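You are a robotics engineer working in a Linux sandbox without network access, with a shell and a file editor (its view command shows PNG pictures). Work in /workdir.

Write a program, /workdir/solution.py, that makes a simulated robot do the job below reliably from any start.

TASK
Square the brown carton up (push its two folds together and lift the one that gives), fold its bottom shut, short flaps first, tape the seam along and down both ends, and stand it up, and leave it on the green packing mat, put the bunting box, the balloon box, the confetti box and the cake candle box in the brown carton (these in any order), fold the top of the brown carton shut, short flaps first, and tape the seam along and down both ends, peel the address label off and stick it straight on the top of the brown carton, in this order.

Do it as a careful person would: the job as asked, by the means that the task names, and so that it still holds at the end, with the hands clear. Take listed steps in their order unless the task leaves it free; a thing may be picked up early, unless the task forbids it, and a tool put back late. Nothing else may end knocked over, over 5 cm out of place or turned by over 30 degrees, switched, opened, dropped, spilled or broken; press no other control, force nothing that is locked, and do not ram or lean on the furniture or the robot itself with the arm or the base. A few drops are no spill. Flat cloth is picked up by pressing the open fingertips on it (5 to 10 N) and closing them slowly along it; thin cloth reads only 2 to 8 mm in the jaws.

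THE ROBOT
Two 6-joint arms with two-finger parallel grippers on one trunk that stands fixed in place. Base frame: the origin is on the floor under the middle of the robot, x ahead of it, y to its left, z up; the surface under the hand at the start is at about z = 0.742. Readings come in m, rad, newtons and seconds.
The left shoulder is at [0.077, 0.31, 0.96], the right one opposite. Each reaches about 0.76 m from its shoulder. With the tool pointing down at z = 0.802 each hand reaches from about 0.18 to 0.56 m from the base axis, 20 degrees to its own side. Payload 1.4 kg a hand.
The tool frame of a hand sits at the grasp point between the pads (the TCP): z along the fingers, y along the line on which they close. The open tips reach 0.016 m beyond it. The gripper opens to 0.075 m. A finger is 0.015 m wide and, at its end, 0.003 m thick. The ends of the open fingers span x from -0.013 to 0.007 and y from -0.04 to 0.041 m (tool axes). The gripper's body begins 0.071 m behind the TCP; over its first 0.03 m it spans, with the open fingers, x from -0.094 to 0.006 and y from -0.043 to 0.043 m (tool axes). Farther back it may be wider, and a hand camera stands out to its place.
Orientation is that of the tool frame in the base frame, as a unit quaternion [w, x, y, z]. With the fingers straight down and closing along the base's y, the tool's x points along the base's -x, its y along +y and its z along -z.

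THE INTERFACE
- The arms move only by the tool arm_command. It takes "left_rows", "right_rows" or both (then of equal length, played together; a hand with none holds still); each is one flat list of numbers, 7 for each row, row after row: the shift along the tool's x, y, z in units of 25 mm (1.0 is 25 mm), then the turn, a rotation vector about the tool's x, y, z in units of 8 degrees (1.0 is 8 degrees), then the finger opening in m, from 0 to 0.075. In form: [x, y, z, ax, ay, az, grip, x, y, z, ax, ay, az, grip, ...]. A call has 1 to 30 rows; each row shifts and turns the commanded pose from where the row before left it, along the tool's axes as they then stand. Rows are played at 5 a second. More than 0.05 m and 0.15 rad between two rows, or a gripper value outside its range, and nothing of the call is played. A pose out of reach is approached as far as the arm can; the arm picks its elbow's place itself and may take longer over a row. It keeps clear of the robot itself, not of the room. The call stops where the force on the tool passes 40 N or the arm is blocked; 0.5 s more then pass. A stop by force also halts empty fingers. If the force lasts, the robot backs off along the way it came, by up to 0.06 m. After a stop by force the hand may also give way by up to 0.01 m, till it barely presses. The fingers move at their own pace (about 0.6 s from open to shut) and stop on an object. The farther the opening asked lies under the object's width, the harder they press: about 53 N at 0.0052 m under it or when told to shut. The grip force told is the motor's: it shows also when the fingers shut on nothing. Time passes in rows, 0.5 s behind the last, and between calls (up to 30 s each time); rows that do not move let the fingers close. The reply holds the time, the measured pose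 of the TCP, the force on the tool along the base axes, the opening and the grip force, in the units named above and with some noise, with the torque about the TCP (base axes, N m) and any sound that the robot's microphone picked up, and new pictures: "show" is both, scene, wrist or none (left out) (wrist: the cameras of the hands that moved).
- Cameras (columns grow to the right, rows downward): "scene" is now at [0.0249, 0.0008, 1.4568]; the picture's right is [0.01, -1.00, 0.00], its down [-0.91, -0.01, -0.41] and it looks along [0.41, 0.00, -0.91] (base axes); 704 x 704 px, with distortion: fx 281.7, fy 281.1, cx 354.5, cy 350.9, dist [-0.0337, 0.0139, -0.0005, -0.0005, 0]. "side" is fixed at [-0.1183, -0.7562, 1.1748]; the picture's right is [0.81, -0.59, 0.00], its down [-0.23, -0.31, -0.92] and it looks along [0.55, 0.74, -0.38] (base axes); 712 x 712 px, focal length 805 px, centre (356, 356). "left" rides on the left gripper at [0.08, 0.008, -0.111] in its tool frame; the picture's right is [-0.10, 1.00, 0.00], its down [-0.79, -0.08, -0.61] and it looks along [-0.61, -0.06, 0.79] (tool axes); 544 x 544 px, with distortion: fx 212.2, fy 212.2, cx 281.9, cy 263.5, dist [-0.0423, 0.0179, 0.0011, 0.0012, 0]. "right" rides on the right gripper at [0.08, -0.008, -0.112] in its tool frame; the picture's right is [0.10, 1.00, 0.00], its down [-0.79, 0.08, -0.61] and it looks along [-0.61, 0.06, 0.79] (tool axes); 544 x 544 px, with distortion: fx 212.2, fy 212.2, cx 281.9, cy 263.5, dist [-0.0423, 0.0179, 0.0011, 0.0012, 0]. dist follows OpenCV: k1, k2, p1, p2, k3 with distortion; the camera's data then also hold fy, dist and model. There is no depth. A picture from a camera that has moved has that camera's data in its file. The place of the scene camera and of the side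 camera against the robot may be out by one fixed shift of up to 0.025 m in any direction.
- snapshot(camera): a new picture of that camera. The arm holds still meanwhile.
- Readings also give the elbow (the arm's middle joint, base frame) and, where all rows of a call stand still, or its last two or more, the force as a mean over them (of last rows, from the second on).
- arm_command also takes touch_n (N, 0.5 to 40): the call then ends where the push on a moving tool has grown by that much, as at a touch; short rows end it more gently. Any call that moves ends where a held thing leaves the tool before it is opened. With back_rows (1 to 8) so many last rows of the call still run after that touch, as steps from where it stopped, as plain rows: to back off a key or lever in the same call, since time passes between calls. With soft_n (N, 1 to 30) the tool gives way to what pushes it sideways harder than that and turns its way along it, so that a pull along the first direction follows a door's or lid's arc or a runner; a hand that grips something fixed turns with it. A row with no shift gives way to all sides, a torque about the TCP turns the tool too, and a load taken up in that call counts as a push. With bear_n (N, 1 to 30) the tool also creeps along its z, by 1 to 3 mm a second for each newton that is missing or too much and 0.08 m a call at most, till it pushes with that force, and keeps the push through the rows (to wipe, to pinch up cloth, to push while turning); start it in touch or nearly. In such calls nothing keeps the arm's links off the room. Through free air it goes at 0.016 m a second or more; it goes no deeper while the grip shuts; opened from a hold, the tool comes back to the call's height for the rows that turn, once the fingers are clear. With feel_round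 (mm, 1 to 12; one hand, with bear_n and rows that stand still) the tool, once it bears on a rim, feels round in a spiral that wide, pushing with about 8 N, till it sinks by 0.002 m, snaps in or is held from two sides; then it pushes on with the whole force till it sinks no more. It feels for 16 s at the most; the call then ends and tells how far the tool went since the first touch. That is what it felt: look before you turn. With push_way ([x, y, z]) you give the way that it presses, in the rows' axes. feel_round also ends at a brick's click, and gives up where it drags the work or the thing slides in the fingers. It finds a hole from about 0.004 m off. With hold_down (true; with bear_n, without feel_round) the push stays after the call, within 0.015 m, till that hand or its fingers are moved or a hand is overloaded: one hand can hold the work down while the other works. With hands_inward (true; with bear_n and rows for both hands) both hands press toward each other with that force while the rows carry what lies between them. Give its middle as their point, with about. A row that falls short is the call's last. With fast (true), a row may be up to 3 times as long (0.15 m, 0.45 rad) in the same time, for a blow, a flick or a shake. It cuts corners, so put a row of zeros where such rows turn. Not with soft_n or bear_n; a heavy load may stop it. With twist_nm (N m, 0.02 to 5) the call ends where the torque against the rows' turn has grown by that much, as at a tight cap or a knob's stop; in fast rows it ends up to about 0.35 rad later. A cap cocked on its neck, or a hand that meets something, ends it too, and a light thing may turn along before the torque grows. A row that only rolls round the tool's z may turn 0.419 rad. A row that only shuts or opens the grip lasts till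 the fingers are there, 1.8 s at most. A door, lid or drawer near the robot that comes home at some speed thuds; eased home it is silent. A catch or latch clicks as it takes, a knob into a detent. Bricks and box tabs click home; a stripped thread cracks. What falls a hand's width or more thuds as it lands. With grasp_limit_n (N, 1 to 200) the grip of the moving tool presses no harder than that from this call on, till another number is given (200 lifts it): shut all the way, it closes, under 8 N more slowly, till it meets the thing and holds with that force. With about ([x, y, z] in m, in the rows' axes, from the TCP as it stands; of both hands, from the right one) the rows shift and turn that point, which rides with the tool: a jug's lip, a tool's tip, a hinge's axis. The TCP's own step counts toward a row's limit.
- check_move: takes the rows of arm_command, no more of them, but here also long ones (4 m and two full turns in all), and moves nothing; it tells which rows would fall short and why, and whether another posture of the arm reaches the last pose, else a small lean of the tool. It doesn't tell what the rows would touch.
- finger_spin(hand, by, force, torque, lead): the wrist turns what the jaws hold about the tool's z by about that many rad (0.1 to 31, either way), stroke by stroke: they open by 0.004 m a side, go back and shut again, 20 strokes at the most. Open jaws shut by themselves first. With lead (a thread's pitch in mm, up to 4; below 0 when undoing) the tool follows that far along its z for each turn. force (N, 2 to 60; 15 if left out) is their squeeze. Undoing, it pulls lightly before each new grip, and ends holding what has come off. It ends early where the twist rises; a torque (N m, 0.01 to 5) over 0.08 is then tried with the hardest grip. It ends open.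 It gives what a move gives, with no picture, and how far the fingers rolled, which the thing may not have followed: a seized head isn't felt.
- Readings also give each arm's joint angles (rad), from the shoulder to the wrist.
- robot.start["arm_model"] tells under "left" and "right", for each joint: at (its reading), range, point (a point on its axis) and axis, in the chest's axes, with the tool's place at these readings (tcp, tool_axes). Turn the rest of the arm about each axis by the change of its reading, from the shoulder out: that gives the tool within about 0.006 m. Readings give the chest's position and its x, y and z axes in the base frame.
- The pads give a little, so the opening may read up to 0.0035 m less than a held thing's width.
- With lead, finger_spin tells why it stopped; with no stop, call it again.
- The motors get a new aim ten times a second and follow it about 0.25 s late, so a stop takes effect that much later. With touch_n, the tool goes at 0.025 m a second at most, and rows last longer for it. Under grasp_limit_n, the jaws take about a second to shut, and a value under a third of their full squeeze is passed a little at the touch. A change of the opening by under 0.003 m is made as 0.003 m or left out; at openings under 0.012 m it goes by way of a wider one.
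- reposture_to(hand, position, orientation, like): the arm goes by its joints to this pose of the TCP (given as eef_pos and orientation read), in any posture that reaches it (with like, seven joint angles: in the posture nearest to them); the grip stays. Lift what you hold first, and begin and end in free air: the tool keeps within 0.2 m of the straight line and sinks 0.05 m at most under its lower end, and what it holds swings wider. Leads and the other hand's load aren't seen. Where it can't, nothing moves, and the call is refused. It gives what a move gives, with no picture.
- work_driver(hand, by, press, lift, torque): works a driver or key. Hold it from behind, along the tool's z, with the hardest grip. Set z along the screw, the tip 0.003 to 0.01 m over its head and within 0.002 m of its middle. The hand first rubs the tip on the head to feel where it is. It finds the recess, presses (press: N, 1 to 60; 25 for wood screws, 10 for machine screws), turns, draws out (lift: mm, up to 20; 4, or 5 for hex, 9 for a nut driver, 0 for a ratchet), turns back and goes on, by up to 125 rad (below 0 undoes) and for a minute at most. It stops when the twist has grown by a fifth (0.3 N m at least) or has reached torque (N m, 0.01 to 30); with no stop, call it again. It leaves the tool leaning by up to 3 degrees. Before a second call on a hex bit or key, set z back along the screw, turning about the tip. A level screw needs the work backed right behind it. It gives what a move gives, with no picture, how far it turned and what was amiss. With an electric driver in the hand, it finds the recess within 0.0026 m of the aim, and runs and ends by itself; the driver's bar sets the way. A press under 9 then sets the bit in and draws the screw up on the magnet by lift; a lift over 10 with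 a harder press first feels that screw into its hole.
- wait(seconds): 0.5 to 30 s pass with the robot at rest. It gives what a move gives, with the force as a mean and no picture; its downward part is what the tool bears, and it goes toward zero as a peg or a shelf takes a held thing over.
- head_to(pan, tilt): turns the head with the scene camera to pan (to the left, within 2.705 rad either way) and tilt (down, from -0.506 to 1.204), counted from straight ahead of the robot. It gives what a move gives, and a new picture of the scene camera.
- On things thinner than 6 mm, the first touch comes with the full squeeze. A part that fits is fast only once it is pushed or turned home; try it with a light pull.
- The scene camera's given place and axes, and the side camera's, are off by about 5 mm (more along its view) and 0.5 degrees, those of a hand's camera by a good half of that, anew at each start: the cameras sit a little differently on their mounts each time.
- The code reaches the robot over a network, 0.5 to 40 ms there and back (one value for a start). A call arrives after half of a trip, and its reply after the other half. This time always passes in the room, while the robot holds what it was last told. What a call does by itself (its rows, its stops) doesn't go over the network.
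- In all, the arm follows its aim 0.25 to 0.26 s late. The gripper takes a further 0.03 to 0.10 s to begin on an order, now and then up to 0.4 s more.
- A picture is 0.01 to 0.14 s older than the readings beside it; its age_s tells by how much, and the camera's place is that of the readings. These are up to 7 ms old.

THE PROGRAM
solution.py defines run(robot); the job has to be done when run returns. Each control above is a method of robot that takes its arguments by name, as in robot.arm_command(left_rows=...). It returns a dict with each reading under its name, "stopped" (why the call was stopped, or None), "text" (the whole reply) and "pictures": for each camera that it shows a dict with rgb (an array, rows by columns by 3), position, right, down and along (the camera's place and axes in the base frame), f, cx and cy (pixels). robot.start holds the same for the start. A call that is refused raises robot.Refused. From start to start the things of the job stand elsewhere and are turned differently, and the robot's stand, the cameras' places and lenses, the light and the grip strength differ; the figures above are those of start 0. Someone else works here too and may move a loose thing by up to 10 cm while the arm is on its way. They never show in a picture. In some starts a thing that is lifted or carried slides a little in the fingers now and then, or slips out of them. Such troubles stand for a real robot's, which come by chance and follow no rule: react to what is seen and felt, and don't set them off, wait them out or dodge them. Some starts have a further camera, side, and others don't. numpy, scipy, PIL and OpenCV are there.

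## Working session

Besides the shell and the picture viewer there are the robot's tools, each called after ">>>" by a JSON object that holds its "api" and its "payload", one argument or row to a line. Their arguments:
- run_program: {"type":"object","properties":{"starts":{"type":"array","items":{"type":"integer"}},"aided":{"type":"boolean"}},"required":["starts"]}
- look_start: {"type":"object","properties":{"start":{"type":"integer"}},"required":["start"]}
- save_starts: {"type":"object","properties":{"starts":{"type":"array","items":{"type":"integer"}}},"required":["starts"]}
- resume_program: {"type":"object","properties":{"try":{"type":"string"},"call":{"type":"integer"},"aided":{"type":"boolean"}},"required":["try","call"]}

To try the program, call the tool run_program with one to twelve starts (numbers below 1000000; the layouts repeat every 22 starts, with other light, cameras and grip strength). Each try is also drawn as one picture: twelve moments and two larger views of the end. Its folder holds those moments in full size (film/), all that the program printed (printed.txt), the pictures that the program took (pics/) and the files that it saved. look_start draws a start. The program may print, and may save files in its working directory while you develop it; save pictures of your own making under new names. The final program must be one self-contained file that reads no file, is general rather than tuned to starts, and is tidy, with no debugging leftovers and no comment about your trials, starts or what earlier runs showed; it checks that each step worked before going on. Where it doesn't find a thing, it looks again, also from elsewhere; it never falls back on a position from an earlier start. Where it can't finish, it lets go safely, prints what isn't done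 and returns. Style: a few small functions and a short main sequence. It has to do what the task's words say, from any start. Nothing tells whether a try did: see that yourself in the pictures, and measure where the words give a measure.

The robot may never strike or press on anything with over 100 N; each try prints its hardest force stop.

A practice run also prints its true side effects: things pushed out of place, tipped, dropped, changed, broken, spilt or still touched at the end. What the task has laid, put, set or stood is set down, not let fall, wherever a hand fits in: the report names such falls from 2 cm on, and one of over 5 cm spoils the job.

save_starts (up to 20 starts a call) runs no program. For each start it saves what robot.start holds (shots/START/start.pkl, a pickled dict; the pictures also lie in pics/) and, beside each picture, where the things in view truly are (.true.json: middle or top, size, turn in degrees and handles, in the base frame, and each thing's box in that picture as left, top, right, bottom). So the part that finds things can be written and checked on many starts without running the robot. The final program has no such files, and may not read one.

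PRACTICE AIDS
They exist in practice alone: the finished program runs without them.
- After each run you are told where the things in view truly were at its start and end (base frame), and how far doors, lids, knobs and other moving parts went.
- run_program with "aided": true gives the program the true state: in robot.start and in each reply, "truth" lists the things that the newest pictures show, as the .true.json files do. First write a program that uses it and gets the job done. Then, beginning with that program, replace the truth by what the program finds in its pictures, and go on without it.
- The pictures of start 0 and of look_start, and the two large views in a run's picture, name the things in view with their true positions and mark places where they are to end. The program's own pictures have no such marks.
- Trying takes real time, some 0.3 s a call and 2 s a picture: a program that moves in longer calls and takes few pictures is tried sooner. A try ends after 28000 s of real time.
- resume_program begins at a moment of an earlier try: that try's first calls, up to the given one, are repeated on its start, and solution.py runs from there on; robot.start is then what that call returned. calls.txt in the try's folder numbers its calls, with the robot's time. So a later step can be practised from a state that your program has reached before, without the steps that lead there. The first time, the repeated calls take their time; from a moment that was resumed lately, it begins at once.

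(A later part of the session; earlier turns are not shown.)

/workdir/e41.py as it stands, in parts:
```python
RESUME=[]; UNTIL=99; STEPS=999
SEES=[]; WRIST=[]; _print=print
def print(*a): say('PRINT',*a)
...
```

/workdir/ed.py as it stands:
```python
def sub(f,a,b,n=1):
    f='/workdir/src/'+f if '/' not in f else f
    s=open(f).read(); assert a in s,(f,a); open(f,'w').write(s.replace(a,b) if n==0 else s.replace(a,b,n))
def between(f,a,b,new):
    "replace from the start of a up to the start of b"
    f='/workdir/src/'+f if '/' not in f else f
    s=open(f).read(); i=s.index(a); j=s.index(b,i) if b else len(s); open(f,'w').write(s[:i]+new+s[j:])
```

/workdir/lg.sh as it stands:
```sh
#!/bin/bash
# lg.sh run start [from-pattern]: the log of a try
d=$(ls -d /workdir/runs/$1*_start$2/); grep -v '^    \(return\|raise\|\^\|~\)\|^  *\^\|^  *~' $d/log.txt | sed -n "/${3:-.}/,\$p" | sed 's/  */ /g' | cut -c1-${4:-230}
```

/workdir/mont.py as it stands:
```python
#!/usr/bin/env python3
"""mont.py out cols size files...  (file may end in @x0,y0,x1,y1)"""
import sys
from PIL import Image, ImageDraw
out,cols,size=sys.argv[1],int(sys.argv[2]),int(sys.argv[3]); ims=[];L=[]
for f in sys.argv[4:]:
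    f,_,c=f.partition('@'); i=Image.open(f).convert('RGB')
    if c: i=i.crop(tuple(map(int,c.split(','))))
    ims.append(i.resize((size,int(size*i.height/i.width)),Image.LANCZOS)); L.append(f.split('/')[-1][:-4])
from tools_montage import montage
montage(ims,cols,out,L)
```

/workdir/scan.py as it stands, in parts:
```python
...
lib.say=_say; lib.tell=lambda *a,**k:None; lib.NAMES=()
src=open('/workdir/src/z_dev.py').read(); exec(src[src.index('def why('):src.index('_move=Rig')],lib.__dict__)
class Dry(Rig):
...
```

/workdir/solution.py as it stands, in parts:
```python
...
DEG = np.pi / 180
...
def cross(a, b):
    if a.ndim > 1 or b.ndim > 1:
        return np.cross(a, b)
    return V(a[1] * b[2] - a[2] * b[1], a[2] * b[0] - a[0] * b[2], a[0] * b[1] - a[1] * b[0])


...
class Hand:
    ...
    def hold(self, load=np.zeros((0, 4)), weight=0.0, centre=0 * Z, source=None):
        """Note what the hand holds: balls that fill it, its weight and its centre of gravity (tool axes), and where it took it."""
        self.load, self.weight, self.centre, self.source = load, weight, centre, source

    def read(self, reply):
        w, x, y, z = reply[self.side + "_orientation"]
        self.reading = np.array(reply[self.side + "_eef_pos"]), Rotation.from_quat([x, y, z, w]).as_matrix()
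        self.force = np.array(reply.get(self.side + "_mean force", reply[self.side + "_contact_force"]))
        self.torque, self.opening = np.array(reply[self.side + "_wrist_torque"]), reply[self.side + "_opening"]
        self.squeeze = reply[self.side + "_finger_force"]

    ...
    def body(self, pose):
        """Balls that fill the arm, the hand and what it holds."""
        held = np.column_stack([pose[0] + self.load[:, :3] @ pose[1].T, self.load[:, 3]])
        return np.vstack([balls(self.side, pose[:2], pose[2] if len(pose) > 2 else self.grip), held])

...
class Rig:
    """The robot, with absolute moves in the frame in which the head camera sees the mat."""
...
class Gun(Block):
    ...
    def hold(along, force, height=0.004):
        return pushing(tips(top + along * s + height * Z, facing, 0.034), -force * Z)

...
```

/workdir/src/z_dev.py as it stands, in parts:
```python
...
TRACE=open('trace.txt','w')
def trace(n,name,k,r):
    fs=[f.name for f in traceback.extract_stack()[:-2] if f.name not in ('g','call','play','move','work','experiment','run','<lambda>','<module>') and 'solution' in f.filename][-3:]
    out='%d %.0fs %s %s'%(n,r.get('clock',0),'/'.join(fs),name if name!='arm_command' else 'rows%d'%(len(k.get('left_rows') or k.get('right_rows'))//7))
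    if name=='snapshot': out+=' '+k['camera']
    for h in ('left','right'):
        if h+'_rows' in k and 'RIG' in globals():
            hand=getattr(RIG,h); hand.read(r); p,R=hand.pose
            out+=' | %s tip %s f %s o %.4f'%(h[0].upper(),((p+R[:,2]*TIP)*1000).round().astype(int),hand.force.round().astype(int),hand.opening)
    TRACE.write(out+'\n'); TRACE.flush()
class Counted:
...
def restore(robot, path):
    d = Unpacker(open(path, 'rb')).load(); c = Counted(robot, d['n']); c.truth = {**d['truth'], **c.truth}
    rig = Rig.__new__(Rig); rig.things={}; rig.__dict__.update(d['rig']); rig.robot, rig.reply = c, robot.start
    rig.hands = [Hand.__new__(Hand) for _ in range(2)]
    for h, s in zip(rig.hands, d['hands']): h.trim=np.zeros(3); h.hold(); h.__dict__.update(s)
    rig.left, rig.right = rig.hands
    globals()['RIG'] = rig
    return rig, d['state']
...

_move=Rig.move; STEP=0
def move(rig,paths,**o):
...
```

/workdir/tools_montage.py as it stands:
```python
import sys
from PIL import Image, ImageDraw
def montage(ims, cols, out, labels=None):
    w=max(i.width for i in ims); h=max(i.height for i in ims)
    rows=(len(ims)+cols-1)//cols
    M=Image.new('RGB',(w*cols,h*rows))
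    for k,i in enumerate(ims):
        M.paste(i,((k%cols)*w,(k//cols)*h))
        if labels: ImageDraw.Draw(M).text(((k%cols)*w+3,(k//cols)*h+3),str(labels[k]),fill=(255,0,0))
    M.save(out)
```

View /workdir/v/a.png

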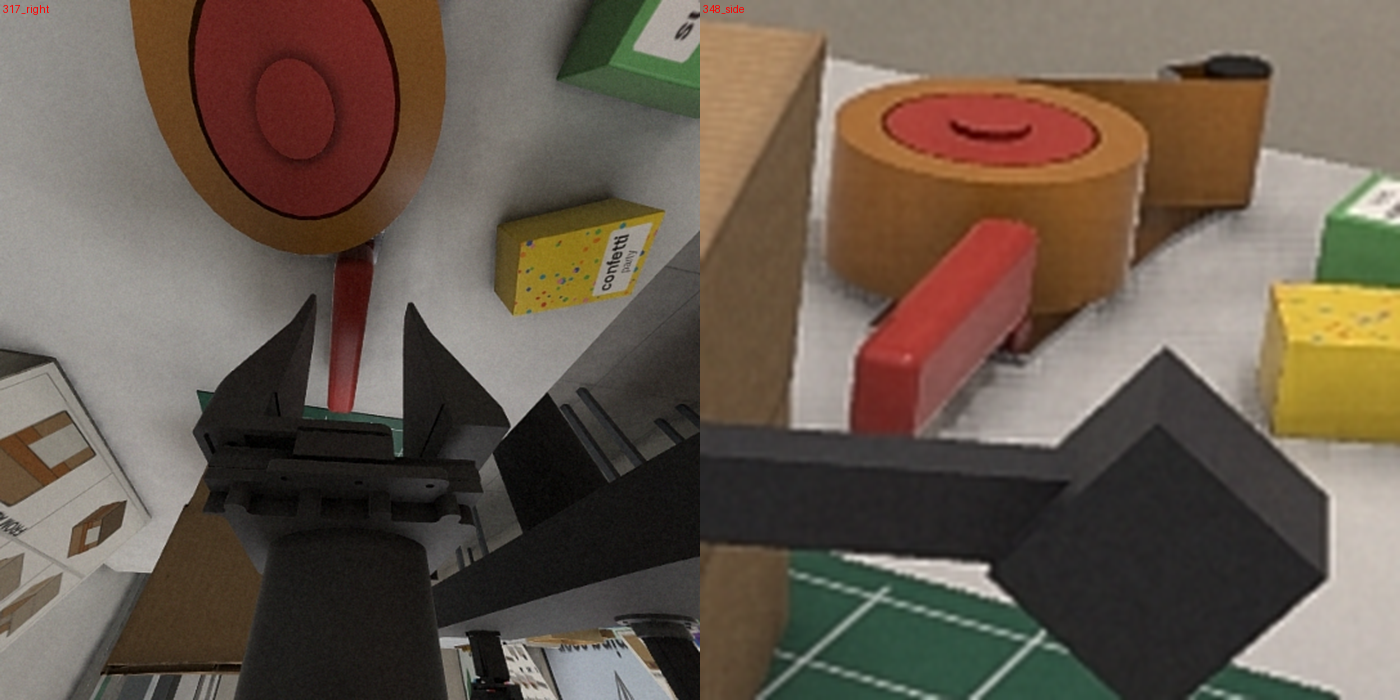

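```bash
cd /workdir && diff runs/064_start7/solution.py runs/065_start7/solution.py | cut -c1-220 | head -50; sed -n '/gun grip/,$p' runs/064_start7/log.txt | cut -c1-200 | head -20; grep -h "roller s" runs/05[2-4]_start7/log.txt | sed 's/  */ /g' | head -60; cat /tmp/k18.txt | tail -12
```

```text
1064c1064
< def tape(rig, carton):
---
> def tape(rig, carton, depth=0.068):
1068c1068
<     end, r, depth, force = LONG / 2 + BOARD, ROLLER_RADIUS, 0.068, 4.5
---
>     end, r, force = LONG / 2 + BOARD, ROLLER_RADIUS, 4.5
1324a1325,1327
> def peek(rig,h,at,target,c):
>     v=bestview(h,V(*at),V(*target),rig.other(h),[*rig.things.values(),*c.blocks()])
>     if v: rig.travel(h,v,c.blocks()); rig.call('snapshot',camera=h.side)
1327c1330
<     rig,st=restore(robot,'/workdir/runs/063_start7/cp_loaded.pkl'); L,R=rig.hands; c=st['c']; m=rig.mat
---
>     rig,st=restore(robot,'/workdir/runs/064_start7/cp_long.pkl'); L,R=rig.hands; c=st['c']; m=rig.mat
1329,1334c1332,1338
<     g=c.placed(V(0.46,-0.04,c.middle[2]),rot(15*DEG*Z)@c.R); slide(rig,c,g); c=see(g)
<     fold_right(rig,c); c=see(c.folded(c.facing(-c.seam),72*DEG)); checkpoint(rig,'one',c=c)
<     fold_left(rig,c); c=see(c.folded(c.facing(c.seam),72*DEG)); checkpoint(rig,'two',c=c)
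<     c=see(tuck(rig,c)); checkpoint(rig,'tucked',c=c)
<     c=see(fold_long(rig,c)); checkpoint(rig,'long',c=c)
<     tape(rig,c); c=see(c); checkpoint(rig,'taped',c=c)
---
>     tape(rig,c,0.036); c=see(c); checkpoint(rig,'taped',c=c)
>     peek(rig,R,(0.46,-0.25,0.84),(0.49,-0.14,0.8),c); park(rig,R,c)
>     peek(rig,L,(0.38,0.16,0.84),(0.44,0.07,0.8),c)
>     peek(rig,L,(0.52,0.1,0.9),(0.66,0.06,0.8),c)
>     peek(rig,L,(0.42,0.33,0.86),(0.53,0.345,0.81),c)
>     peek(rig,L,(0.46,0.22,0.83),(0.53,0.345,0.81),c)
>     peek(rig,L,(0.5,0.35,0.95),(0.55,0.345,0.81),c)
   gun grip 0.0218
   [402] text: heard: rip
   [403] text: heard: rip, snap, rip, rip, rip
   [404] text: heard: rip, rip
   choose right 0.023 [0.969 0.247 0.   ] [ 0.22  -0.863 -0.454] 
   [407] text: heard: rip, rip, rip, rip
   choose left 0.044 [ 0.497 -0.287 -0.819] [-0.709  0.41  -0.574] 
   [410] text: heard: rip, snap, rip
   [413] text: heard: snap
[420] see L [0.362 0.42  1.2  ] [ 1.  0. -1.] R [ 0.473 -0.379  0.822] [ 0. -1. -0.] C [0.538, -0.013, 0.794] y-76.0 t90 bB=90 bT=90 fB=90 fT=90 lT=90 rB=90 rT=90 rwall=87
== checkpoint taped call 420
 roller s -0.119 across 0.001 z -0.051 rise 85 miss [-0.002 -0.004 -0.001] tq [-0.55 -0.16 -0.01]
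 roller s -0.080 across -0.001 z 0.012 rise 75 miss [-0.002 -0. 0. ] tq [ 0.04 -0.04 0.02]
 roller s -0.005 across -0.001 z 0.011 rise 70 miss [-0.001 -0. 0.001] tq [-0.06 -0.09 -0.01]
 roller s -0.005 across -0.001 z 0.011 rise 69 miss [-0.001 -0. 0.001] tq [-0.06 -0.1 -0.01]
 roller s 0.102 across 0.000 z 0.012 rise 40 miss [-0.001 0. -0.001] tq [-0.27 -0.04 0.03]
 roller s 0.118 across -0.002 z -0.061 rise 36 miss [-0.002 0.001 -0.002] tq [ 0.34 0.06 -0.03]
 roller s 0.114 across -0.003 z -0.066 rise 44 miss [-0.003 0.003 -0.002] tq [0.32 0.04 0. ]
 roller s 0.114 across -0.003 z -0.064 rise 53 miss [-0.003 0.003 -0.002] tq [ 0.27 0.05 -0.03]
 roller s 0.115 across -0.002 z -0.063 rise 60 miss [-0.004 0.004 -0.002] tq [ 0.22 0.03 -0.02]
 roller s 0.136 across 0.002 z -0.075 rise 62 miss [-0.002 0. -0.002] tq [0.23 0.02 0.01]
 roller s 0.173 across 0.002 z -0.055 rise 56 miss [-0.001 0. -0.002] tq [0.28 0.03 0. ]
 roller s 0.098 across 0.001 z 0.013 rise 23 miss [-0.002 0. -0.001] tq [-0.33 -0.03 0.04]
 roller s 0.085 across -0.008 z 0.006 rise 6 miss [-0.002 0.003 0.002] tq [-1.42 -0.35 0.16]
 roller s 0.103 across -0.005 z 0.003 rise 8 miss [-0.002 -0.001 0.002] tq [-1.59 -0.37 -0.04]
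 roller s 0.150 across 0.002 z -0.053 rise 22 miss [-0.003 0.001 -0.002] tq [0.29 0.02 0.01]
 roller s 0.180 across 0.002 z -0.055 rise 22 miss [-0.002 0. -0.002] tq [0.29 0.01 0.01]
 roller s 0.001 across 0.004 z 0.085 rise 61 miss [-0.003 0.002 -0.001] tq [ 0.18 -0.01 -0.03]
 roller s 0.097 across 0.002 z 0.013 rise 23 miss [-0.002 0.001 -0.002] tq [-0.33 -0.03 0.06]
 roller s 0.116 across -0.000 z -0.053 rise 22 miss [-0.004 0.003 -0.001] tq [ 0.59 0.17 -0.03]
 roller s 0.130 across 0.001 z -0.055 rise 22 miss [-0.001 0. -0.002] tq [0.24 0.05 0. ]
 roller s 0.151 across 0.003 z -0.055 rise 23 miss [-0.001 0. -0.003] tq [ 0.3 0.05 -0.03]
 roller s 0.182 across 0.002 z -0.055 rise 23 miss [-0.001 -0. -0.003] tq [0.31 0.06 0.05]
 roller s 0.179 across 0.000 z -0.058 rise 45 miss [-0.002 0.001 -0.004] tq [ 0.22 0.01 -0.03]
 roller s 0.000 across 0.003 z 0.086 rise 61 miss [-0.002 0.002 -0.002] tq [ 0.21 -0.02 -0.01]
7 [0.435 0.05 ] 4s 2; 5; 6; 2; 5; 5; 1; 1
8 [0.535 0.05 ] 4s 3; 5; 6; 2; 5; 5; 1; 1
9 [ 0.535 -0.05 ] 4s 2; 5; 6; 2; 5; 5; 1; 1
10 [ 0.535 -0.05 ] 4s 3; 5; 6; 2; 5; 5; 1; 1
11 [0.535 0.05 ] 4s 1; 5; 6; 2; 5; 5; 1; 1
12 [0.485 0.1  ] 4s 2; 5; 6; 2; 5; 5; 1; 1
13 [0.485 0.1  ] 4s 3; 5; 6; 2; 5; 5; 1; 1
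14 [0.485 0.05 ] 5s 2; 5; 6; 2; 5; 5; 1; 1
15 [0.485 0.05 ] 4s 4; 5; 6; 2; 5; 5; 1; 1
16 [ 0.485 -0.1  ] 4s 3; 5; 6; 2; 5; 5; 1; 1
17 [0.485 0.1  ] 4s 3; 5; 6; 2; 5; 5; 1; 1
18 [0.435 0.   ] 4s 1; 6; 6; 2; 5; 5; 1; 1
```

```bash
cd /workdir && python3 - <<'E'
from ed import *
sub('z_dev.py',"    TRACE.write(out","""    if 'right_rows' in k and RIG.right.weight>1 and RIG.carton:
        c=RIG.carton; b=RIG.right.body(RIG.right.pose); d=b[-4:-2,:3].mean(0)-c.top; n=b[-17,:3]-b[-13,:3]
        out+=' roller s %.0f x %.0f z %.0f rise %.0f tq %.2f'%(d@c.seam*1000,d@cross(c.seam,Z)*1000,d[2]*1000,np.arctan2(n[2],n@c.seam)/DEG,RIG.right.torque@cross(c.seam,Z))
    out+=' '+' '.join(l for l in r.get('text','').split('\\n') if l.startswith('heard'))
    TRACE.write(out""")
sub('z_dev.py',"_move=Rig.move; STEP=0","""_play=Rig.play; CHUNK=0
def play(rig,tracks,**o):
    n=max(len(t) for t in tracks.values())
    if not CHUNK or rig.right.weight<1 or rig.right not in tracks or rig.stage!='tape' or np.linalg.norm((rig.right.body(rig.right.pose)[-3,:3]-rig.carton.top)*(1,1,2))>0.21: return _play(rig,tracks,**o)
    for k in range(0,n,CHUNK): _play(rig,{h:t[k:k+CHUNK] for h,t in tracks.items() if t[k:k+CHUNK]},**o)
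Rig.play=play
_move=Rig.move; STEP=0""")
sub('z_dev.py',"h.trim=np.zeros(3); h.hold();","h.trim=np.zeros(3); h.astray=False; h.hold();")
sub('/workdir/e41.py',"RESUME=[]; UNTIL=99; STEPS=999","RESUME=[]; UNTIL=99; STEPS=999\nexec(open('/workdir/cfg.py').read())")
E
cat > cfg.py <<'E'
RESUME=['/workdir/runs/072_start18/cp_21.pkl','/workdir/runs/072_start7/cp_18.pkl','/workdir/runs/072_start10/cp_04.pkl']; STEPS=1; CHUNK=2
E
python3 - <<'E'
import re
s=open('/workdir/e41.py').read().replace("exec(open('/workdir/cfg.py').read())\n","#CFG\n"); open('/workdir/e41.py','w').write(s)
E
cat > build.sh <<'E'
#!/bin/bash
cd /workdir; cat src/[a-y]_*.py src/z_dev.py ${1:-e41.py} | sed '/^#CFG/r cfg.py' > solution.py; python3 -m py_compile solution.py
E
./build.sh && grep -n -A1 "^#CFG" solution.py && ./dry.py 7 -a | tail -4; tail -3 /tmp/dry/trace.txt
```

```text
2075:#CFG
2076-RESUME=['/workdir/runs/072_start18/cp_21.pkl','/workdir/runs/072_start7/cp_18.pkl','/workdir/runs/072_start10/cp_04.pkl']; STEPS=1; CHUNK=2
     guess d [3 0 0] yaw -0.0 skew 0.0 flaps [0] | fit d [-2  0  0] yaw 0.2 skew 0.0 flaps [-6] misfit 0.002
== cp 01 call 37
enough

35 0s park/travel rows13 | L tip [200 500 974] f [0 0 0] o 0.0150 
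36 0s see/head_view snapshot scene 
37 0s seen_log/true_carton/tell snapshot side 
```

>>> {"api": "resume_program", "payload": {
  "try": "072_start18",
  "call": 267,
  "aided": true
}}

```text
start 18: the program ran to its end; ended at 765 s after 105 calls; force stops 0; side effects: none; picture: runs/075_start18/film.png
truly, at the start (base frame, m): brown carton middle [0.413, -0.004, 0.744], turned -1.0 degrees; green packing mat top [0.435, 0.0, 0.742], turned -90.0 degrees; bunting box middle [0.44, 0.447, 0.755], turned 96.0 degrees; brown carton inside top [0.413, -0.049, 0.82], turned -1.0 degrees; balloon box middle [0.337, -0.312, 0.758], turned 85.0 degrees; confetti box middle [0.334, -0.422, 0.757], turned -65.0 degrees; cake candle box middle [0.357, 0.327, 0.751], turned 117.0 degrees; address label middle [0.569, 0.35, 0.816], turned -94.0 degrees; brown carton left bottom flap middle [0.382, -0.088, 0.75], turned to 0.0 degrees (shut 90.0, open 0.0); brown carton front bottom flap middle [0.412, -0.093, 0.744], turned to 0.0 degrees (shut 90.0, open 0.0); brown carton left wall middle [0.383, -0.004, 0.75], turned to 2.0 degrees (shut 90.0, open 0.0); brown carton left top flap middle [0.384, 0.081, 0.75], turned to 0.0 degrees (shut 90.0, open 0.0); brown carton front top flap middle [0.415, 0.085, 0.744], turned to 0.0 degrees (shut 90.0, open 0.0); brown carton back bottom flap middle [0.562, -0.095, 0.753], turned to 0.0 degrees (shut 90.0, open 0.0); brown carton back wall middle [0.563, -0.006, 0.753], turned to 178.0 degrees (shut 90.0, open 0.0); red tape gun middle [0.573, -0.387, 0.769], turned 29.0 degrees
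truly, at the end (base frame, m): brown carton middle [0.404, -0.07, 0.868], turned -74.0 degrees; green packing mat top [0.435, 0.0, 0.742], turned -90.0 degrees; bunting box middle [0.44, 0.447, 0.755], turned 96.0 degrees; brown carton inside top [0.478, -0.049, 0.913], turned -74.0 degrees; balloon box middle [0.343, -0.523, 0.758], turned 90.0 degrees; confetti box middle [0.334, -0.422, 0.757], turned -65.0 degrees; cake candle box middle [0.357, 0.327, 0.751], turned 117.0 degrees; address label middle [0.569, 0.35, 0.816], turned -94.0 degrees; red tape gun middle [0.477, -0.426, 0.769], turned -84.0 degrees
truly, parts that move: brown carton left bottom flap turns from 90 (shut) to 0 (open) degrees: 0 at the start, 0 to 128.6 on the way, 90 at the end; brown carton front bottom flap turns from 90 (shut) to 0 (open) degrees: 0 at the start, -1.4 to 90.3 on the way, 90.3 at the end; brown carton left wall turns from 90 (shut) to 0 (open) degrees: 2 at the start, 2 to 135 on the way, 87.9 at the end; brown carton left top flap turns from 90 (shut) to 0 (open) degrees: 0 at the start, 0 to 0.6 on the way, 0.6 at the end; brown carton front top flap turns from 90 (shut) to 0 (open) degrees: 0 at the start, -18.1 to 4.9 on the way, -4.4 at the end; brown carton back bottom flap turns from 90 (shut) to 0 (open) degrees: 0 at the start, -65.5 to 90.3 on the way, 90.2 at the end; brown carton back wall turns from 90 (shut) to 0 (open) degrees: 178 at the start, 45 to 178 on the way, 92.1 at the end; brown carton back top flap turns from 90 (shut) to 0 (open) degrees: 0 at the start, 0 to 19.7 on the way, 8.4 at the end
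```

>>> {"api": "resume_program", "payload": {
  "try": "072_start7",
  "call": 288,
  "aided": true
}}

```text
start 7: the program ran to its end; ended at 711 s after 18 calls; force stops 0; side effects: none; picture: runs/076_start7/film.png
truly, at the start (base frame, m): brown carton middle [0.454, 0.11, 0.744], turned -88.0 degrees; green packing mat top [0.435, 0.05, 0.742], turned -90.0 degrees; bunting box middle [0.458, 0.515, 0.755], turned 44.0 degrees; brown carton inside top [0.41, 0.109, 0.82], turned -88.0 degrees; balloon box middle [0.323, -0.36, 0.758], turned -169.0 degrees; confetti box middle [0.325, -0.263, 0.757], turned -109.0 degrees; cake candle box middle [0.379, 0.318, 0.751], turned 25.0 degrees; address label middle [0.562, 0.345, 0.816], turned -98.0 degrees; brown carton back bottom flap middle [0.37, -0.042, 0.753], turned to 0.0 degrees (shut 90.0, open 0.0); brown carton left bottom flap middle [0.369, 0.138, 0.75], turned to 0.0 degrees (shut 90.0, open 0.0); brown carton right bottom flap middle [0.374, -0.072, 0.746], turned to -0.0 degrees (shut 90.0, open 0.0); brown carton front bottom flap middle [0.366, 0.107, 0.744], turned to 0.0 degrees (shut 90.0, open 0.0); brown carton left wall middle [0.454, 0.14, 0.75], turned to 2.0 degrees (shut 90.0, open 0.0); brown carton back wall middle [0.459, -0.04, 0.753], turned to 178.0 degrees (shut 90.0, open 0.0); brown carton left top flap middle [0.539, 0.142, 0.75], turned to 0.0 degrees (shut 90.0, open 0.0); label feeder middle [0.588, 0.341, 0.777], turned -98.0 degrees
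truly, at the end (base frame, m): brown carton middle [0.534, -0.098, 0.897], turned -107.0 degrees; green packing mat top [0.435, 0.05, 0.742], turned -90.0 degrees; bunting box middle [0.458, 0.515, 0.755], turned 44.0 degrees; brown carton inside top [0.577, -0.111, 0.821], turned -107.0 degrees; balloon box middle [0.323, -0.36, 0.758], turned -169.0 degrees; confetti box middle [0.325, -0.477, 0.757], turned -89.0 degrees; cake candle box middle [0.385, 0.349, 0.751], turned 90.0 degrees; address label middle [0.562, 0.345, 0.816], turned -98.0 degrees; red tape gun middle [0.469, -0.43, 0.769], turned -84.0 degrees; brown carton right top flap middle [0.421, -0.177, 0.821], turned to 0.6 degrees (shut 90.0, open 0.0)
truly, parts that move: brown carton back bottom flap turns from 90 (shut) to 0 (open) degrees: 0 at the start, -66.2 to 90.3 on the way, 90.3 at the end; brown carton left bottom flap turns from 90 (shut) to 0 (open) degrees: 0 at the start, 0 to 127 on the way, 90 at the end; brown carton right bottom flap turns from 90 (shut) to 0 (open) degrees: -0 at the start, -0 to 126.2 on the way, 90 at the end; brown carton front bottom flap turns from 90 (shut) to 0 (open) degrees: 0 at the start, 0 to 90.3 on the way, 90.3 at the end; brown carton left wall turns from 90 (shut) to 0 (open) degrees: 2 at the start, 2 to 135 on the way, 88.7 at the end; brown carton back wall turns from 90 (shut) to 0 (open) degrees: 178 at the start, 45 to 178 on the way, 91.3 at the end; brown carton left top flap turns from 90 (shut) to 0 (open) degrees: 0 at the start, -0.4 to 0 on the way, -0.4 at the end; brown carton front top flap turns from 90 (shut) to 0 (open) degrees: 0 at the start, -2.5 to 2.8 on the way, 1.3 at the end
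```

>>> {"api": "resume_program", "payload": {
  "try": "072_start10",
  "call": 75,
  "aided": true
}}

```text
start 10: the program ran to its end; ended at 146 s after 14 calls; force stops 0; side effects: none; picture: runs/077_start10/film.png
truly, at the start (base frame, m): brown carton middle [0.518, 0.038, 0.744], turned -82.0 degrees; green packing mat top [0.535, -0.05, 0.742], turned -90.0 degrees; bunting box middle [0.46, 0.352, 0.755], turned 47.0 degrees; brown carton inside top [0.474, 0.032, 0.82], turned -82.0 degrees; balloon box middle [0.463, -0.307, 0.758], turned 100.0 degrees; confetti box middle [0.439, -0.454, 0.757], turned -80.0 degrees; cake candle box middle [0.507, 0.235, 0.751], turned -103.0 degrees; address label middle [0.737, 0.248, 0.816], turned -54.0 degrees; brown carton back bottom flap middle [0.452, -0.123, 0.753], turned to 0.0 degrees (shut 90.0, open 0.0); brown carton right bottom flap middle [0.46, -0.152, 0.746], turned to -0.0 degrees (shut 90.0, open 0.0); brown carton front bottom flap middle [0.43, 0.025, 0.744], turned to 0.0 degrees (shut 90.0, open 0.0); brown carton left bottom flap middle [0.429, 0.056, 0.75], turned to 0.0 degrees (shut 90.0, open 0.0); brown carton back wall middle [0.54, -0.11, 0.753], turned to 178.0 degrees (shut 90.0, open 0.0); brown carton right wall middle [0.544, -0.14, 0.746], turned to 2.0 degrees (shut 90.0, open 0.0); brown carton left wall middle [0.513, 0.068, 0.75], turned to 2.0 degrees (shut 90.0, open 0.0); brown carton back top flap middle [0.628, -0.097, 0.753], turned to 0.0 degrees (shut 90.0, open 0.0)
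truly, at the end (base frame, m): brown carton middle [0.518, 0.038, 0.744], turned -81.0 degrees; green packing mat top [0.535, -0.05, 0.742], turned -90.0 degrees; bunting box middle [0.46, 0.352, 0.755], turned 47.0 degrees; brown carton inside top [0.474, 0.032, 0.82], turned -81.0 degrees; balloon box middle [0.42, -0.576, 0.758], turned 90.0 degrees; confetti box middle [0.424, -0.474, 0.757], turned -91.0 degrees; cake candle box middle [0.582, 0.279, 0.751], turned -90.0 degrees; address label middle [0.737, 0.248, 0.816], turned -54.0 degrees
truly, parts that move: brown carton back bottom flap turns from 90 (shut) to 0 (open) degrees: 0 at the start, -65 to 0 on the way, -30 at the end; brown carton right bottom flap turns from 90 (shut) to 0 (open) degrees: -0 at the start, -0 to -0 on the way, -0 at the end; brown carton front bottom flap turns from 90 (shut) to 0 (open) degrees: 0 at the start, 0 to 0 on the way, 0 at the end; brown carton left bottom flap turns from 90 (shut) to 0 (open) degrees: 0 at the start, 0 to 0 on the way, 0 at the end; brown carton back wall turns from 90 (shut) to 0 (open) degrees: 178 at the start, 178 to 178 on the way, 178 at the end; brown carton right wall turns from 90 (shut) to 0 (open) degrees: 2 at the start, 2 to 2 on the way, 2 at the end; brown carton left wall turns from 90 (shut) to 0 (open) degrees: 2 at the start, 2 to 2 on the way, 2 at the end; brown carton back top flap turns from 90 (shut) to 0 (open) degrees: 0 at the start, 0 to 0 on the way, 0 at the end
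```

```bash
cd /workdir; ls -d runs/07[5-9]*; grep roller runs/075*/trace.txt | sed 's/  */ /g; s/ o 0.02[0-9]*//; s/^\([0-9]*\) [0-9]*s [a-z_/]* rows[0-9]*/\1/' | cut -c1-170 | sed -n 1,70p
```

```text
runs/075_start18
runs/076_start7
runs/077_start10
285 | R tip [ 463 -384 850] f [ 0 0 -5] roller s -494 x -167 z -52 rise 0 tq 0.31 
286 | R tip [ 549 -224 1053] f [ 0 0 -4] roller s -150 x 1 z -54 rise 90 tq 0.09 
287 | R tip [ 549 -224 1054] f [ 1 0 -4] roller s -149 x 1 z -53 rise 90 tq 0.07 
288 | R tip [ 547 -222 1052] f [ 1 0 -4] roller s -147 x -1 z -55 rise 90 tq 0.08 
289 | R tip [ 544 -211 1051] f [ 0 0 -6] roller s -120 x -0 z -53 rise 95 tq 0.04 
290 | R tip [ 543 -208 1051] f [ 1 -2 -3] roller s -116 x -0 z -53 rise 95 tq -0.42 
291 | R tip [ 543 -207 1051] f [ 1 -3 -4] roller s -115 x -1 z -53 rise 95 tq -0.64 
292 | R tip [ 543 -207 1051] f [ 1 -3 -5] roller s -115 x -1 z -53 rise 95 tq -0.66 
293 | R tip [ 541 -204 1062] f [ 1 -5 -6] roller s -114 x -2 z -42 rise 95 tq -0.79 heard: rip
294 | R tip [ 542 -200 1077] f [ 1 -5 -5] roller s -114 x -0 z -28 rise 93 tq -0.75 
295 | R tip [ 540 -197 1092] f [ 1 -5 -7] roller s -115 x -1 z -14 rise 92 tq -0.73 heard: rip
296 | R tip [ 539 -191 1109] f [ 1 -2 -4] roller s -113 x 1 z 2 rise 91 tq -0.49 
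297 | R tip [ 531 -168 1120] f [ 0 -1 -3] roller s -94 x -0 z 12 rise 89 tq 0.07 
298 | R tip [ 526 -152 1121] f [-1 0 -1] roller s -90 x -2 z 11 rise 86 tq 0.08 heard: rip
299 | R tip [ 524 -139 1121] f [ 0 -1 0] roller s -86 x -1 z 11 rise 83 tq 0.10 
300 | R tip [ 520 -126 1121] f [-1 -1 -2] roller s -83 x -2 z 11 rise 79 tq 0.10 
301 | R tip [ 516 -114 1120] f [-1 -1 0] roller s -81 x -3 z 10 rise 76 tq 0.01 
302 | R tip [ 515 -107 1119] f [-2 -1 -1] roller s -79 x -2 z 10 rise 75 tq -0.03 
303 | L tip [473 -36 915] f [ 0 0 17] o 0.0340 | R tip [ 510 -93 1119] f [ 0 -2 1] roller s -69 x -4 z 10 rise 73 tq -0.04 
304 | L tip [472 -25 918] f [ 0 0 14] o 0.0340 | R tip [ 505 -79 1118] f [ 0 -1 2] roller s -59 x -5 z 10 rise 72 tq -0.10 
305 | L tip [469 -11 920] f [ 1 -1 12] o 0.0340 | R tip [ 502 -63 1117] f [ 0 -2 -1] roller s -48 x -3 z 10 rise 70 tq -0.04 
306 | L tip [467 3 921] f [ 1 0 10] o 0.0340 | R tip [ 498 -50 1117] f [ 0 -1 1] roller s -37 x -3 z 10 rise 69 tq -0.08 
307 | L tip [463 16 921] f [ 0 -1 11] o 0.0340 | R tip [ 494 -36 1117] f [-1 -2 3] roller s -23 x -4 z 10 rise 69 tq -0.16 
308 | L tip [459 30 921] f [ 1 0 10] o 0.0340 | R tip [ 491 -24 1116] f [-1 -2 2] roller s -11 x -5 z 10 rise 69 tq -0.18 
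309 | L tip [457 39 921] f [ 0 0 11] o 0.0340 | R tip [ 490 -18 1116] f [ 0 -2 2] roller s -6 x -4 z 10 rise 69 tq -0.18 
312 | R tip [ 485 -5 1114] f [ 0 -2 4] roller s -3 x -4 z 10 rise 65 tq -0.38 
313 | R tip [ 482 11 1111] f [ 0 -2 6] roller s 2 x -1 z 10 rise 62 tq -0.45 
314 | R tip [ 479 24 1106] f [-1 -2 4] roller s 5 x 0 z 9 rise 58 tq -0.64 
315 | R tip [ 475 39 1101] f [-2 -2 5] roller s 9 x 0 z 9 rise 55 tq -0.75 heard: rip
316 | R tip [ 471 53 1095] f [ 0 -1 6] roller s 12 x -1 z 9 rise 51 tq -0.77 
317 | R tip [ 467 69 1090] f [ 0 -2 6] roller s 19 x -1 z 9 rise 48 tq -0.91 
318 | R tip [ 462 83 1083] f [-1 -1 6] roller s 26 x -3 z 8 rise 44 tq -0.91 heard: rip
319 | R tip [ 458 97 1077] f [-1 -2 5] roller s 31 x -4 z 9 rise 41 tq -0.93 
320 | R tip [ 456 110 1070] f [-1 -2 5] roller s 37 x -4 z 9 rise 38 tq -0.99 
321 | R tip [ 451 125 1063] f [ 0 -3 5] roller s 46 x -5 z 9 rise 35 tq -0.95 heard: rip
322 | R tip [ 447 140 1055] f [ 0 -2 3] roller s 54 x -4 z 9 rise 32 tq -0.88 
323 | R tip [ 444 155 1051] f [ 0 -2 2] roller s 65 x -3 z 9 rise 30 tq -0.71 heard: rip
324 | R tip [ 440 171 1044] f [ 0 -2 3] roller s 76 x -2 z 9 rise 27 tq -0.68 heard: rip
325 | R tip [ 435 186 1038] f [-1 -2 2] roller s 87 x -3 z 9 rise 25 tq -0.56 
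326 | R tip [ 431 200 1031] f [ 0 -3 0] roller s 97 x -2 z 10 rise 22 tq -0.42 heard: rip
329 | R tip [ 427 216 1031] f [ 0 -2 -3] roller s 117 x 0 z 3 rise 24 tq 0.20 
330 | R tip [ 425 224 1028] f [ 0 -3 -3] roller s 126 x -0 z -1 rise 25 tq 0.29 
331 | R tip [ 426 223 1019] f [ 1 1 -4] roller s 120 x -2 z -2 rise 22 tq 0.37 
332 | R tip [ 427 221 1015] f [ 0 6 -3] roller s 117 x -2 z -5 rise 21 tq 0.67 heard: rip
333 | R tip [ 427 221 1000] f [-2 3 -4] roller s 117 x -2 z -20 rise 21 tq 0.69 heard: rip
334 | R tip [427 221 986] f [-1 4 -2] roller s 117 x -2 z -33 rise 21 tq 0.61 
335 | R tip [427 222 969] f [-1 5 -3] roller s 117 x -2 z -49 rise 21 tq 0.52 
336 | R tip [426 221 963] f [ 0 5 -4] roller s 118 x -4 z -57 rise 21 tq 0.55 heard: rip
337 | R tip [423 228 966] f [-1 -2 -3] roller s 125 x -6 z -52 rise 21 tq 0.33 
338 | R tip [420 241 968] f [-1 -3 -5] roller s 140 x -1 z -54 rise 22 tq 0.26 
341 | R tip [426 220 992] f [ 1 2 -4] roller s 142 x -2 z -61 rise 34 tq 0.28 
342 | R tip [ 431 197 1016] f [ 1 2 -4] roller s 150 x -2 z -63 rise 46 tq 0.25 
343 | R tip [ 435 185 1046] f [ 1 2 -5] roller s 155 x 0 z -43 rise 53 tq 0.20 
344 | R tip [ 436 185 1084] f [ 0 1 -5] roller s 157 x -1 z -6 rise 53 tq 0.26 
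345 | R tip [ 436 183 1123] f [-1 1 -4] roller s 158 x -1 z 32 rise 54 tq 0.29 
346 | R tip [ 437 183 1160] f [ 1 0 -5] roller s 161 x 0 z 67 rise 55 tq 0.24 heard: snap
347 | R tip [ 446 146 1166] f [ 1 3 -4] roller s 127 x -0 z 71 rise 57 tq 0.16 
348 | R tip [ 453 109 1169] f [ 1 2 -4] roller s 95 x -4 z 71 rise 59 tq 0.21 
349 | R tip [ 463 73 1172] f [ 1 3 -4] roller s 64 x -3 z 72 rise 61 tq 0.18 
350 | R tip [ 474 34 1172] f [ 2 2 -3] roller s 31 x -3 z 70 rise 63 tq 0.19 
351 | R tip [ 485 -2 1176] f [ 1 2 -3] roller s -1 x -1 z 72 rise 65 tq 0.17 
352 | R tip [ 516 -34 1139] f [-2 0 -4] roller s -71 x -5 z 51 rise 54 tq 0.22 
353 | R tip [ 537 -72 1102] f [ 0 0 -4] roller s -141 x -20 z 40 rise 43 tq 0.31 
354 | R tip [ 553 -113 1062] f [-1 -1 -6] roller s -204 x -37 z 32 rise 32 tq 0.27 
355 | R tip [ 562 -157 1024] f [ 0 1 -3] roller s -262 x -54 z 27 rise 21 tq 0.27 
356 | R tip [ 562 -201 989] f [-1 0 -5] roller s -314 x -72 z 26 rise 11 tq 0.29 
357 | R tip [ 553 -244 958] f [ 0 1 -5] roller s -358 x -91 z 23 rise 3 tq 0.30 
358 | R tip [ 537 -286 928] f [ 1 0 -4] roller s -401 x -108 z 16 rise -2 tq 0.26 
359 | R tip [ 518 -323 902] f [ 1 0 -3] roller s -438 x -124 z 3 rise -4 tq 0.27 
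360 | R tip [ 491 -357 876] f [-1 1 -5] roller s -470 x -145 z -18 rise -4 tq 0.24 
```

```bash
cd /workdir; P=runs/075_start18/pics; ls $P | grep png | tr '\n' ' '; ./lg.sh 075 18 | grep -v heard; Q=runs/076_start7/pics;  ls $Q | grep png | tr '\n' ' '; ./lg.sh 076 7; cut -c1-170 runs/076_start7/trace.txt | grep -v snapshot
```

```text
312_side.png 318_side.png 319_scene.png 323_scene.png 324_side.png 328_right.png 420_scene.png 421_side.png resume /workdir/runs/072_start18/cp_21.pkl
== cp 21 call 267
> fold_long
[273] long in L [0.476 0.036 0.931] [1. 0. 6.] R [ 0.455 -0.066 0.932] [ 1. 0. 17.] C [0.405, -0.07, 0.868] y-74.0 t90 bB=90 bT=10 fB=90 fT=-5 lB=90 lT=1 lwall=88
 refind feeder (np.float64(0.48827328348062543), array([0.599, 0.346, 0.777])) (np.float64(0.5591791000766645), array([0.604, 0.277, 0.777]))
[278] C [0.403, -0.071, 0.868] y-74.0 t90 bB=90 bT=8 fB=90 lB=90 lT=1 lwall=88 rB=90
 guess d [-2 2 0] yaw -0.3 skew 2.1 flaps [] | fit d [-1 2 0] yaw -0.6 skew 2.1 flaps [] misfit 0.001
> tape
 wrist gun 0.83 False
[372] C [0.404, -0.07, 0.868] y-74.0 t90
 guess d [-2 0 0] yaw 0.2 skew 0.0 flaps [] | fit d [ 0 -1 0] yaw 0.0 skew 0.0 flaps [] misfit 0.007
== cp 22 call 372
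enough
335_side.png 342_side.png 343_scene.png 345_side.png 346_scene.png 348_side.png 349_scene.png 353_scene.png 354_side.png resume /workdir/runs/072_start7/cp_18.pkl
== cp 18 call 288
> lay_over
[295] squeezed L [0.387 0.05 0.909] [-3. 10. 0.] R [ 0.442 -0.181 0.904] [ 3. -11. -0.] C [0.389, -0.074, 0.869] y-76.0 t90 bB=90 bT=2 fB=90 lB=90 lwall=89 rB=90
[298] hanging L [0.406 0.088 0.972] [-1. -0. -0.] R [ 0.403 -0.133 0.971] [ 1. -0. 0.] C [0.356, -0.016, 0.868] y-106.0 t90 bB=90 fB=90 fT=1 lB=90 lwall=89 rB=90 rwall=89
[301] down L [0.519 0.084 0.887] [-1. -0. -1.] R [ 0.529 -0.123 0.919] [ 1. -6. 17.] C [0.403, -0.029, 0.895] y-106.0 t103 bB=90 fB=90 lB=90 lwall=89 rB=90 rwall=89
[306] C [0.534, -0.098, 0.897] y-107.0 t180 rT=1
 guess d [-29 73 1] yaw 16.5 skew 0.0 flaps [0] | fit d [0 0 1] yaw -0.3 skew 0.0 flaps [0] misfit 0.005
== cp 19 call 306
enough
289 673s stand_up/lay_over/travel rows14 | L tip [386  68 895] f [-1  1  1] o 0.0000 
290 676s stand_up/lay_over/travel rows14 | R tip [ 453 -202  893] f [-1  1  0] o 0.0000 
291 677s stand_up/lay_over/settle rows2 | L tip [386  68 895] f [0 0 0] o 0.0000 | R tip [ 453 -202  893] f [-1  1  0] o 0.0000 
292 678s stand_up/lay_over/settle rows2 | L tip [388  71 895] f [0 0 1] o 0.0000 | R tip [ 455 -202  893] f [0 1 0] o 0.0000 
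293 680s stand_up/lay_over rows7 | L tip [395  39 902] f [-3 10  0] o 0.0000 | R tip [ 444 -167  897] f [  3 -11   0] o 0.0000 
296 683s stand_up/lay_over rows11 | L tip [411  74 967] f [-1  0  0] o 0.0000 | R tip [ 407 -118  965] f [1 0 0] o 0.0000 
299 686s stand_up/lay_over rows15 | L tip [523  70 881] f [-1  0 -1] o 0.0000 | R tip [ 533 -108  915] f [ 1 -6 17] o 0.0000 
302 689s stand_up/lay_over rows7 | L tip [536 118 865] f [ 0  0 -1] o 0.0000 | R tip [ 564 -159  901] f [ 6  0 13] o 0.0000 
303 692s park/travel rows14 | L tip [199 496 975] f [ 0  0 -1] o 0.0000 
304 696s park/travel rows14 | R tip [ 200 -500  972] f [0 0 0] o 0.0000 
```

```bash
cd /workdir && P=runs/075_start18/pics; Q=runs/076_start7/pics; C=300,190,500,390; D=250,180,520,450; ./mont.py v/a.png 4 400 $P/420_scene.png@$C $Q/343_scene.png@$D $Q/346_scene.png@$D $Q/349_scene.png@$D $P/421_side.png@250,150,650,550 $Q/342_side.png@150,120,600,570 $Q/345_side.png@150,120,600,570 $Q/348_side.png@150,120,600,570;  ./lg.sh 077 10; cut -c1-170 runs/077_start10/trace.txt | grep -v snapshot
```

```text
resume /workdir/runs/072_start10/cp_04.pkl
== cp 04 call 75
> raise_flap
 confirm 0.001
[89] C [0.518, 0.038, 0.744] y-81.0 t0
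 guess d [0 0 0] yaw -1.2 skew 0.0 flaps [-5] | fit d [3 0 0] yaw 0.0 skew 0.0 flaps [0] misfit 0.003
== cp 05 call 89
enough
76 117s square_up/raise_flap/travel rows19 | L tip [496  -1 786] f [ 0 -1 -1] o 0.0147 
77 123s square_up/raise_flap/travel rows22 | R tip [408 -60 809] f [-1 -1  1] o 0.0749 
79 125s square_up/raise_flap rows5 | L tip [493   0 753] f [-1  1 19] o 0.0000 | R tip [408 -61 787] f [0 0 1] o 0.0749 
80 126s square_up/raise_flap/settle rows2 | R tip [408 -60 779] f [-1 -1  1] o 0.0749 
81 126s square_up/raise_flap/settle rows2 | R tip [409 -59 778] f [1 0 1] o 0.0749 
82 127s square_up/raise_flap/settle rows2 | R tip [409 -59 779] f [0 0 0] o 0.0749 
83 129s square_up/raise_flap rows5 | R tip [432 -55 780] f [-10  -1   9] o 0.0749 
84 132s square_up/raise_flap rows11 | R tip [471 -50 841] f [-3  0 -5] o 0.0749 
85 133s square_up/raise_flap rows6 | L tip [495  -3 815] f [ 0  0 -1] o 0.0000 | R tip [432 -54 864] f [ 0 -1 -1] o 0.0749 
86 138s park/travel rows19 | L tip [200 500 974] f [1 0 0] o 0.0000 
87 143s park/travel rows20 | R tip [ 200 -501  972] f [0 0 0] o 0.0749 
```

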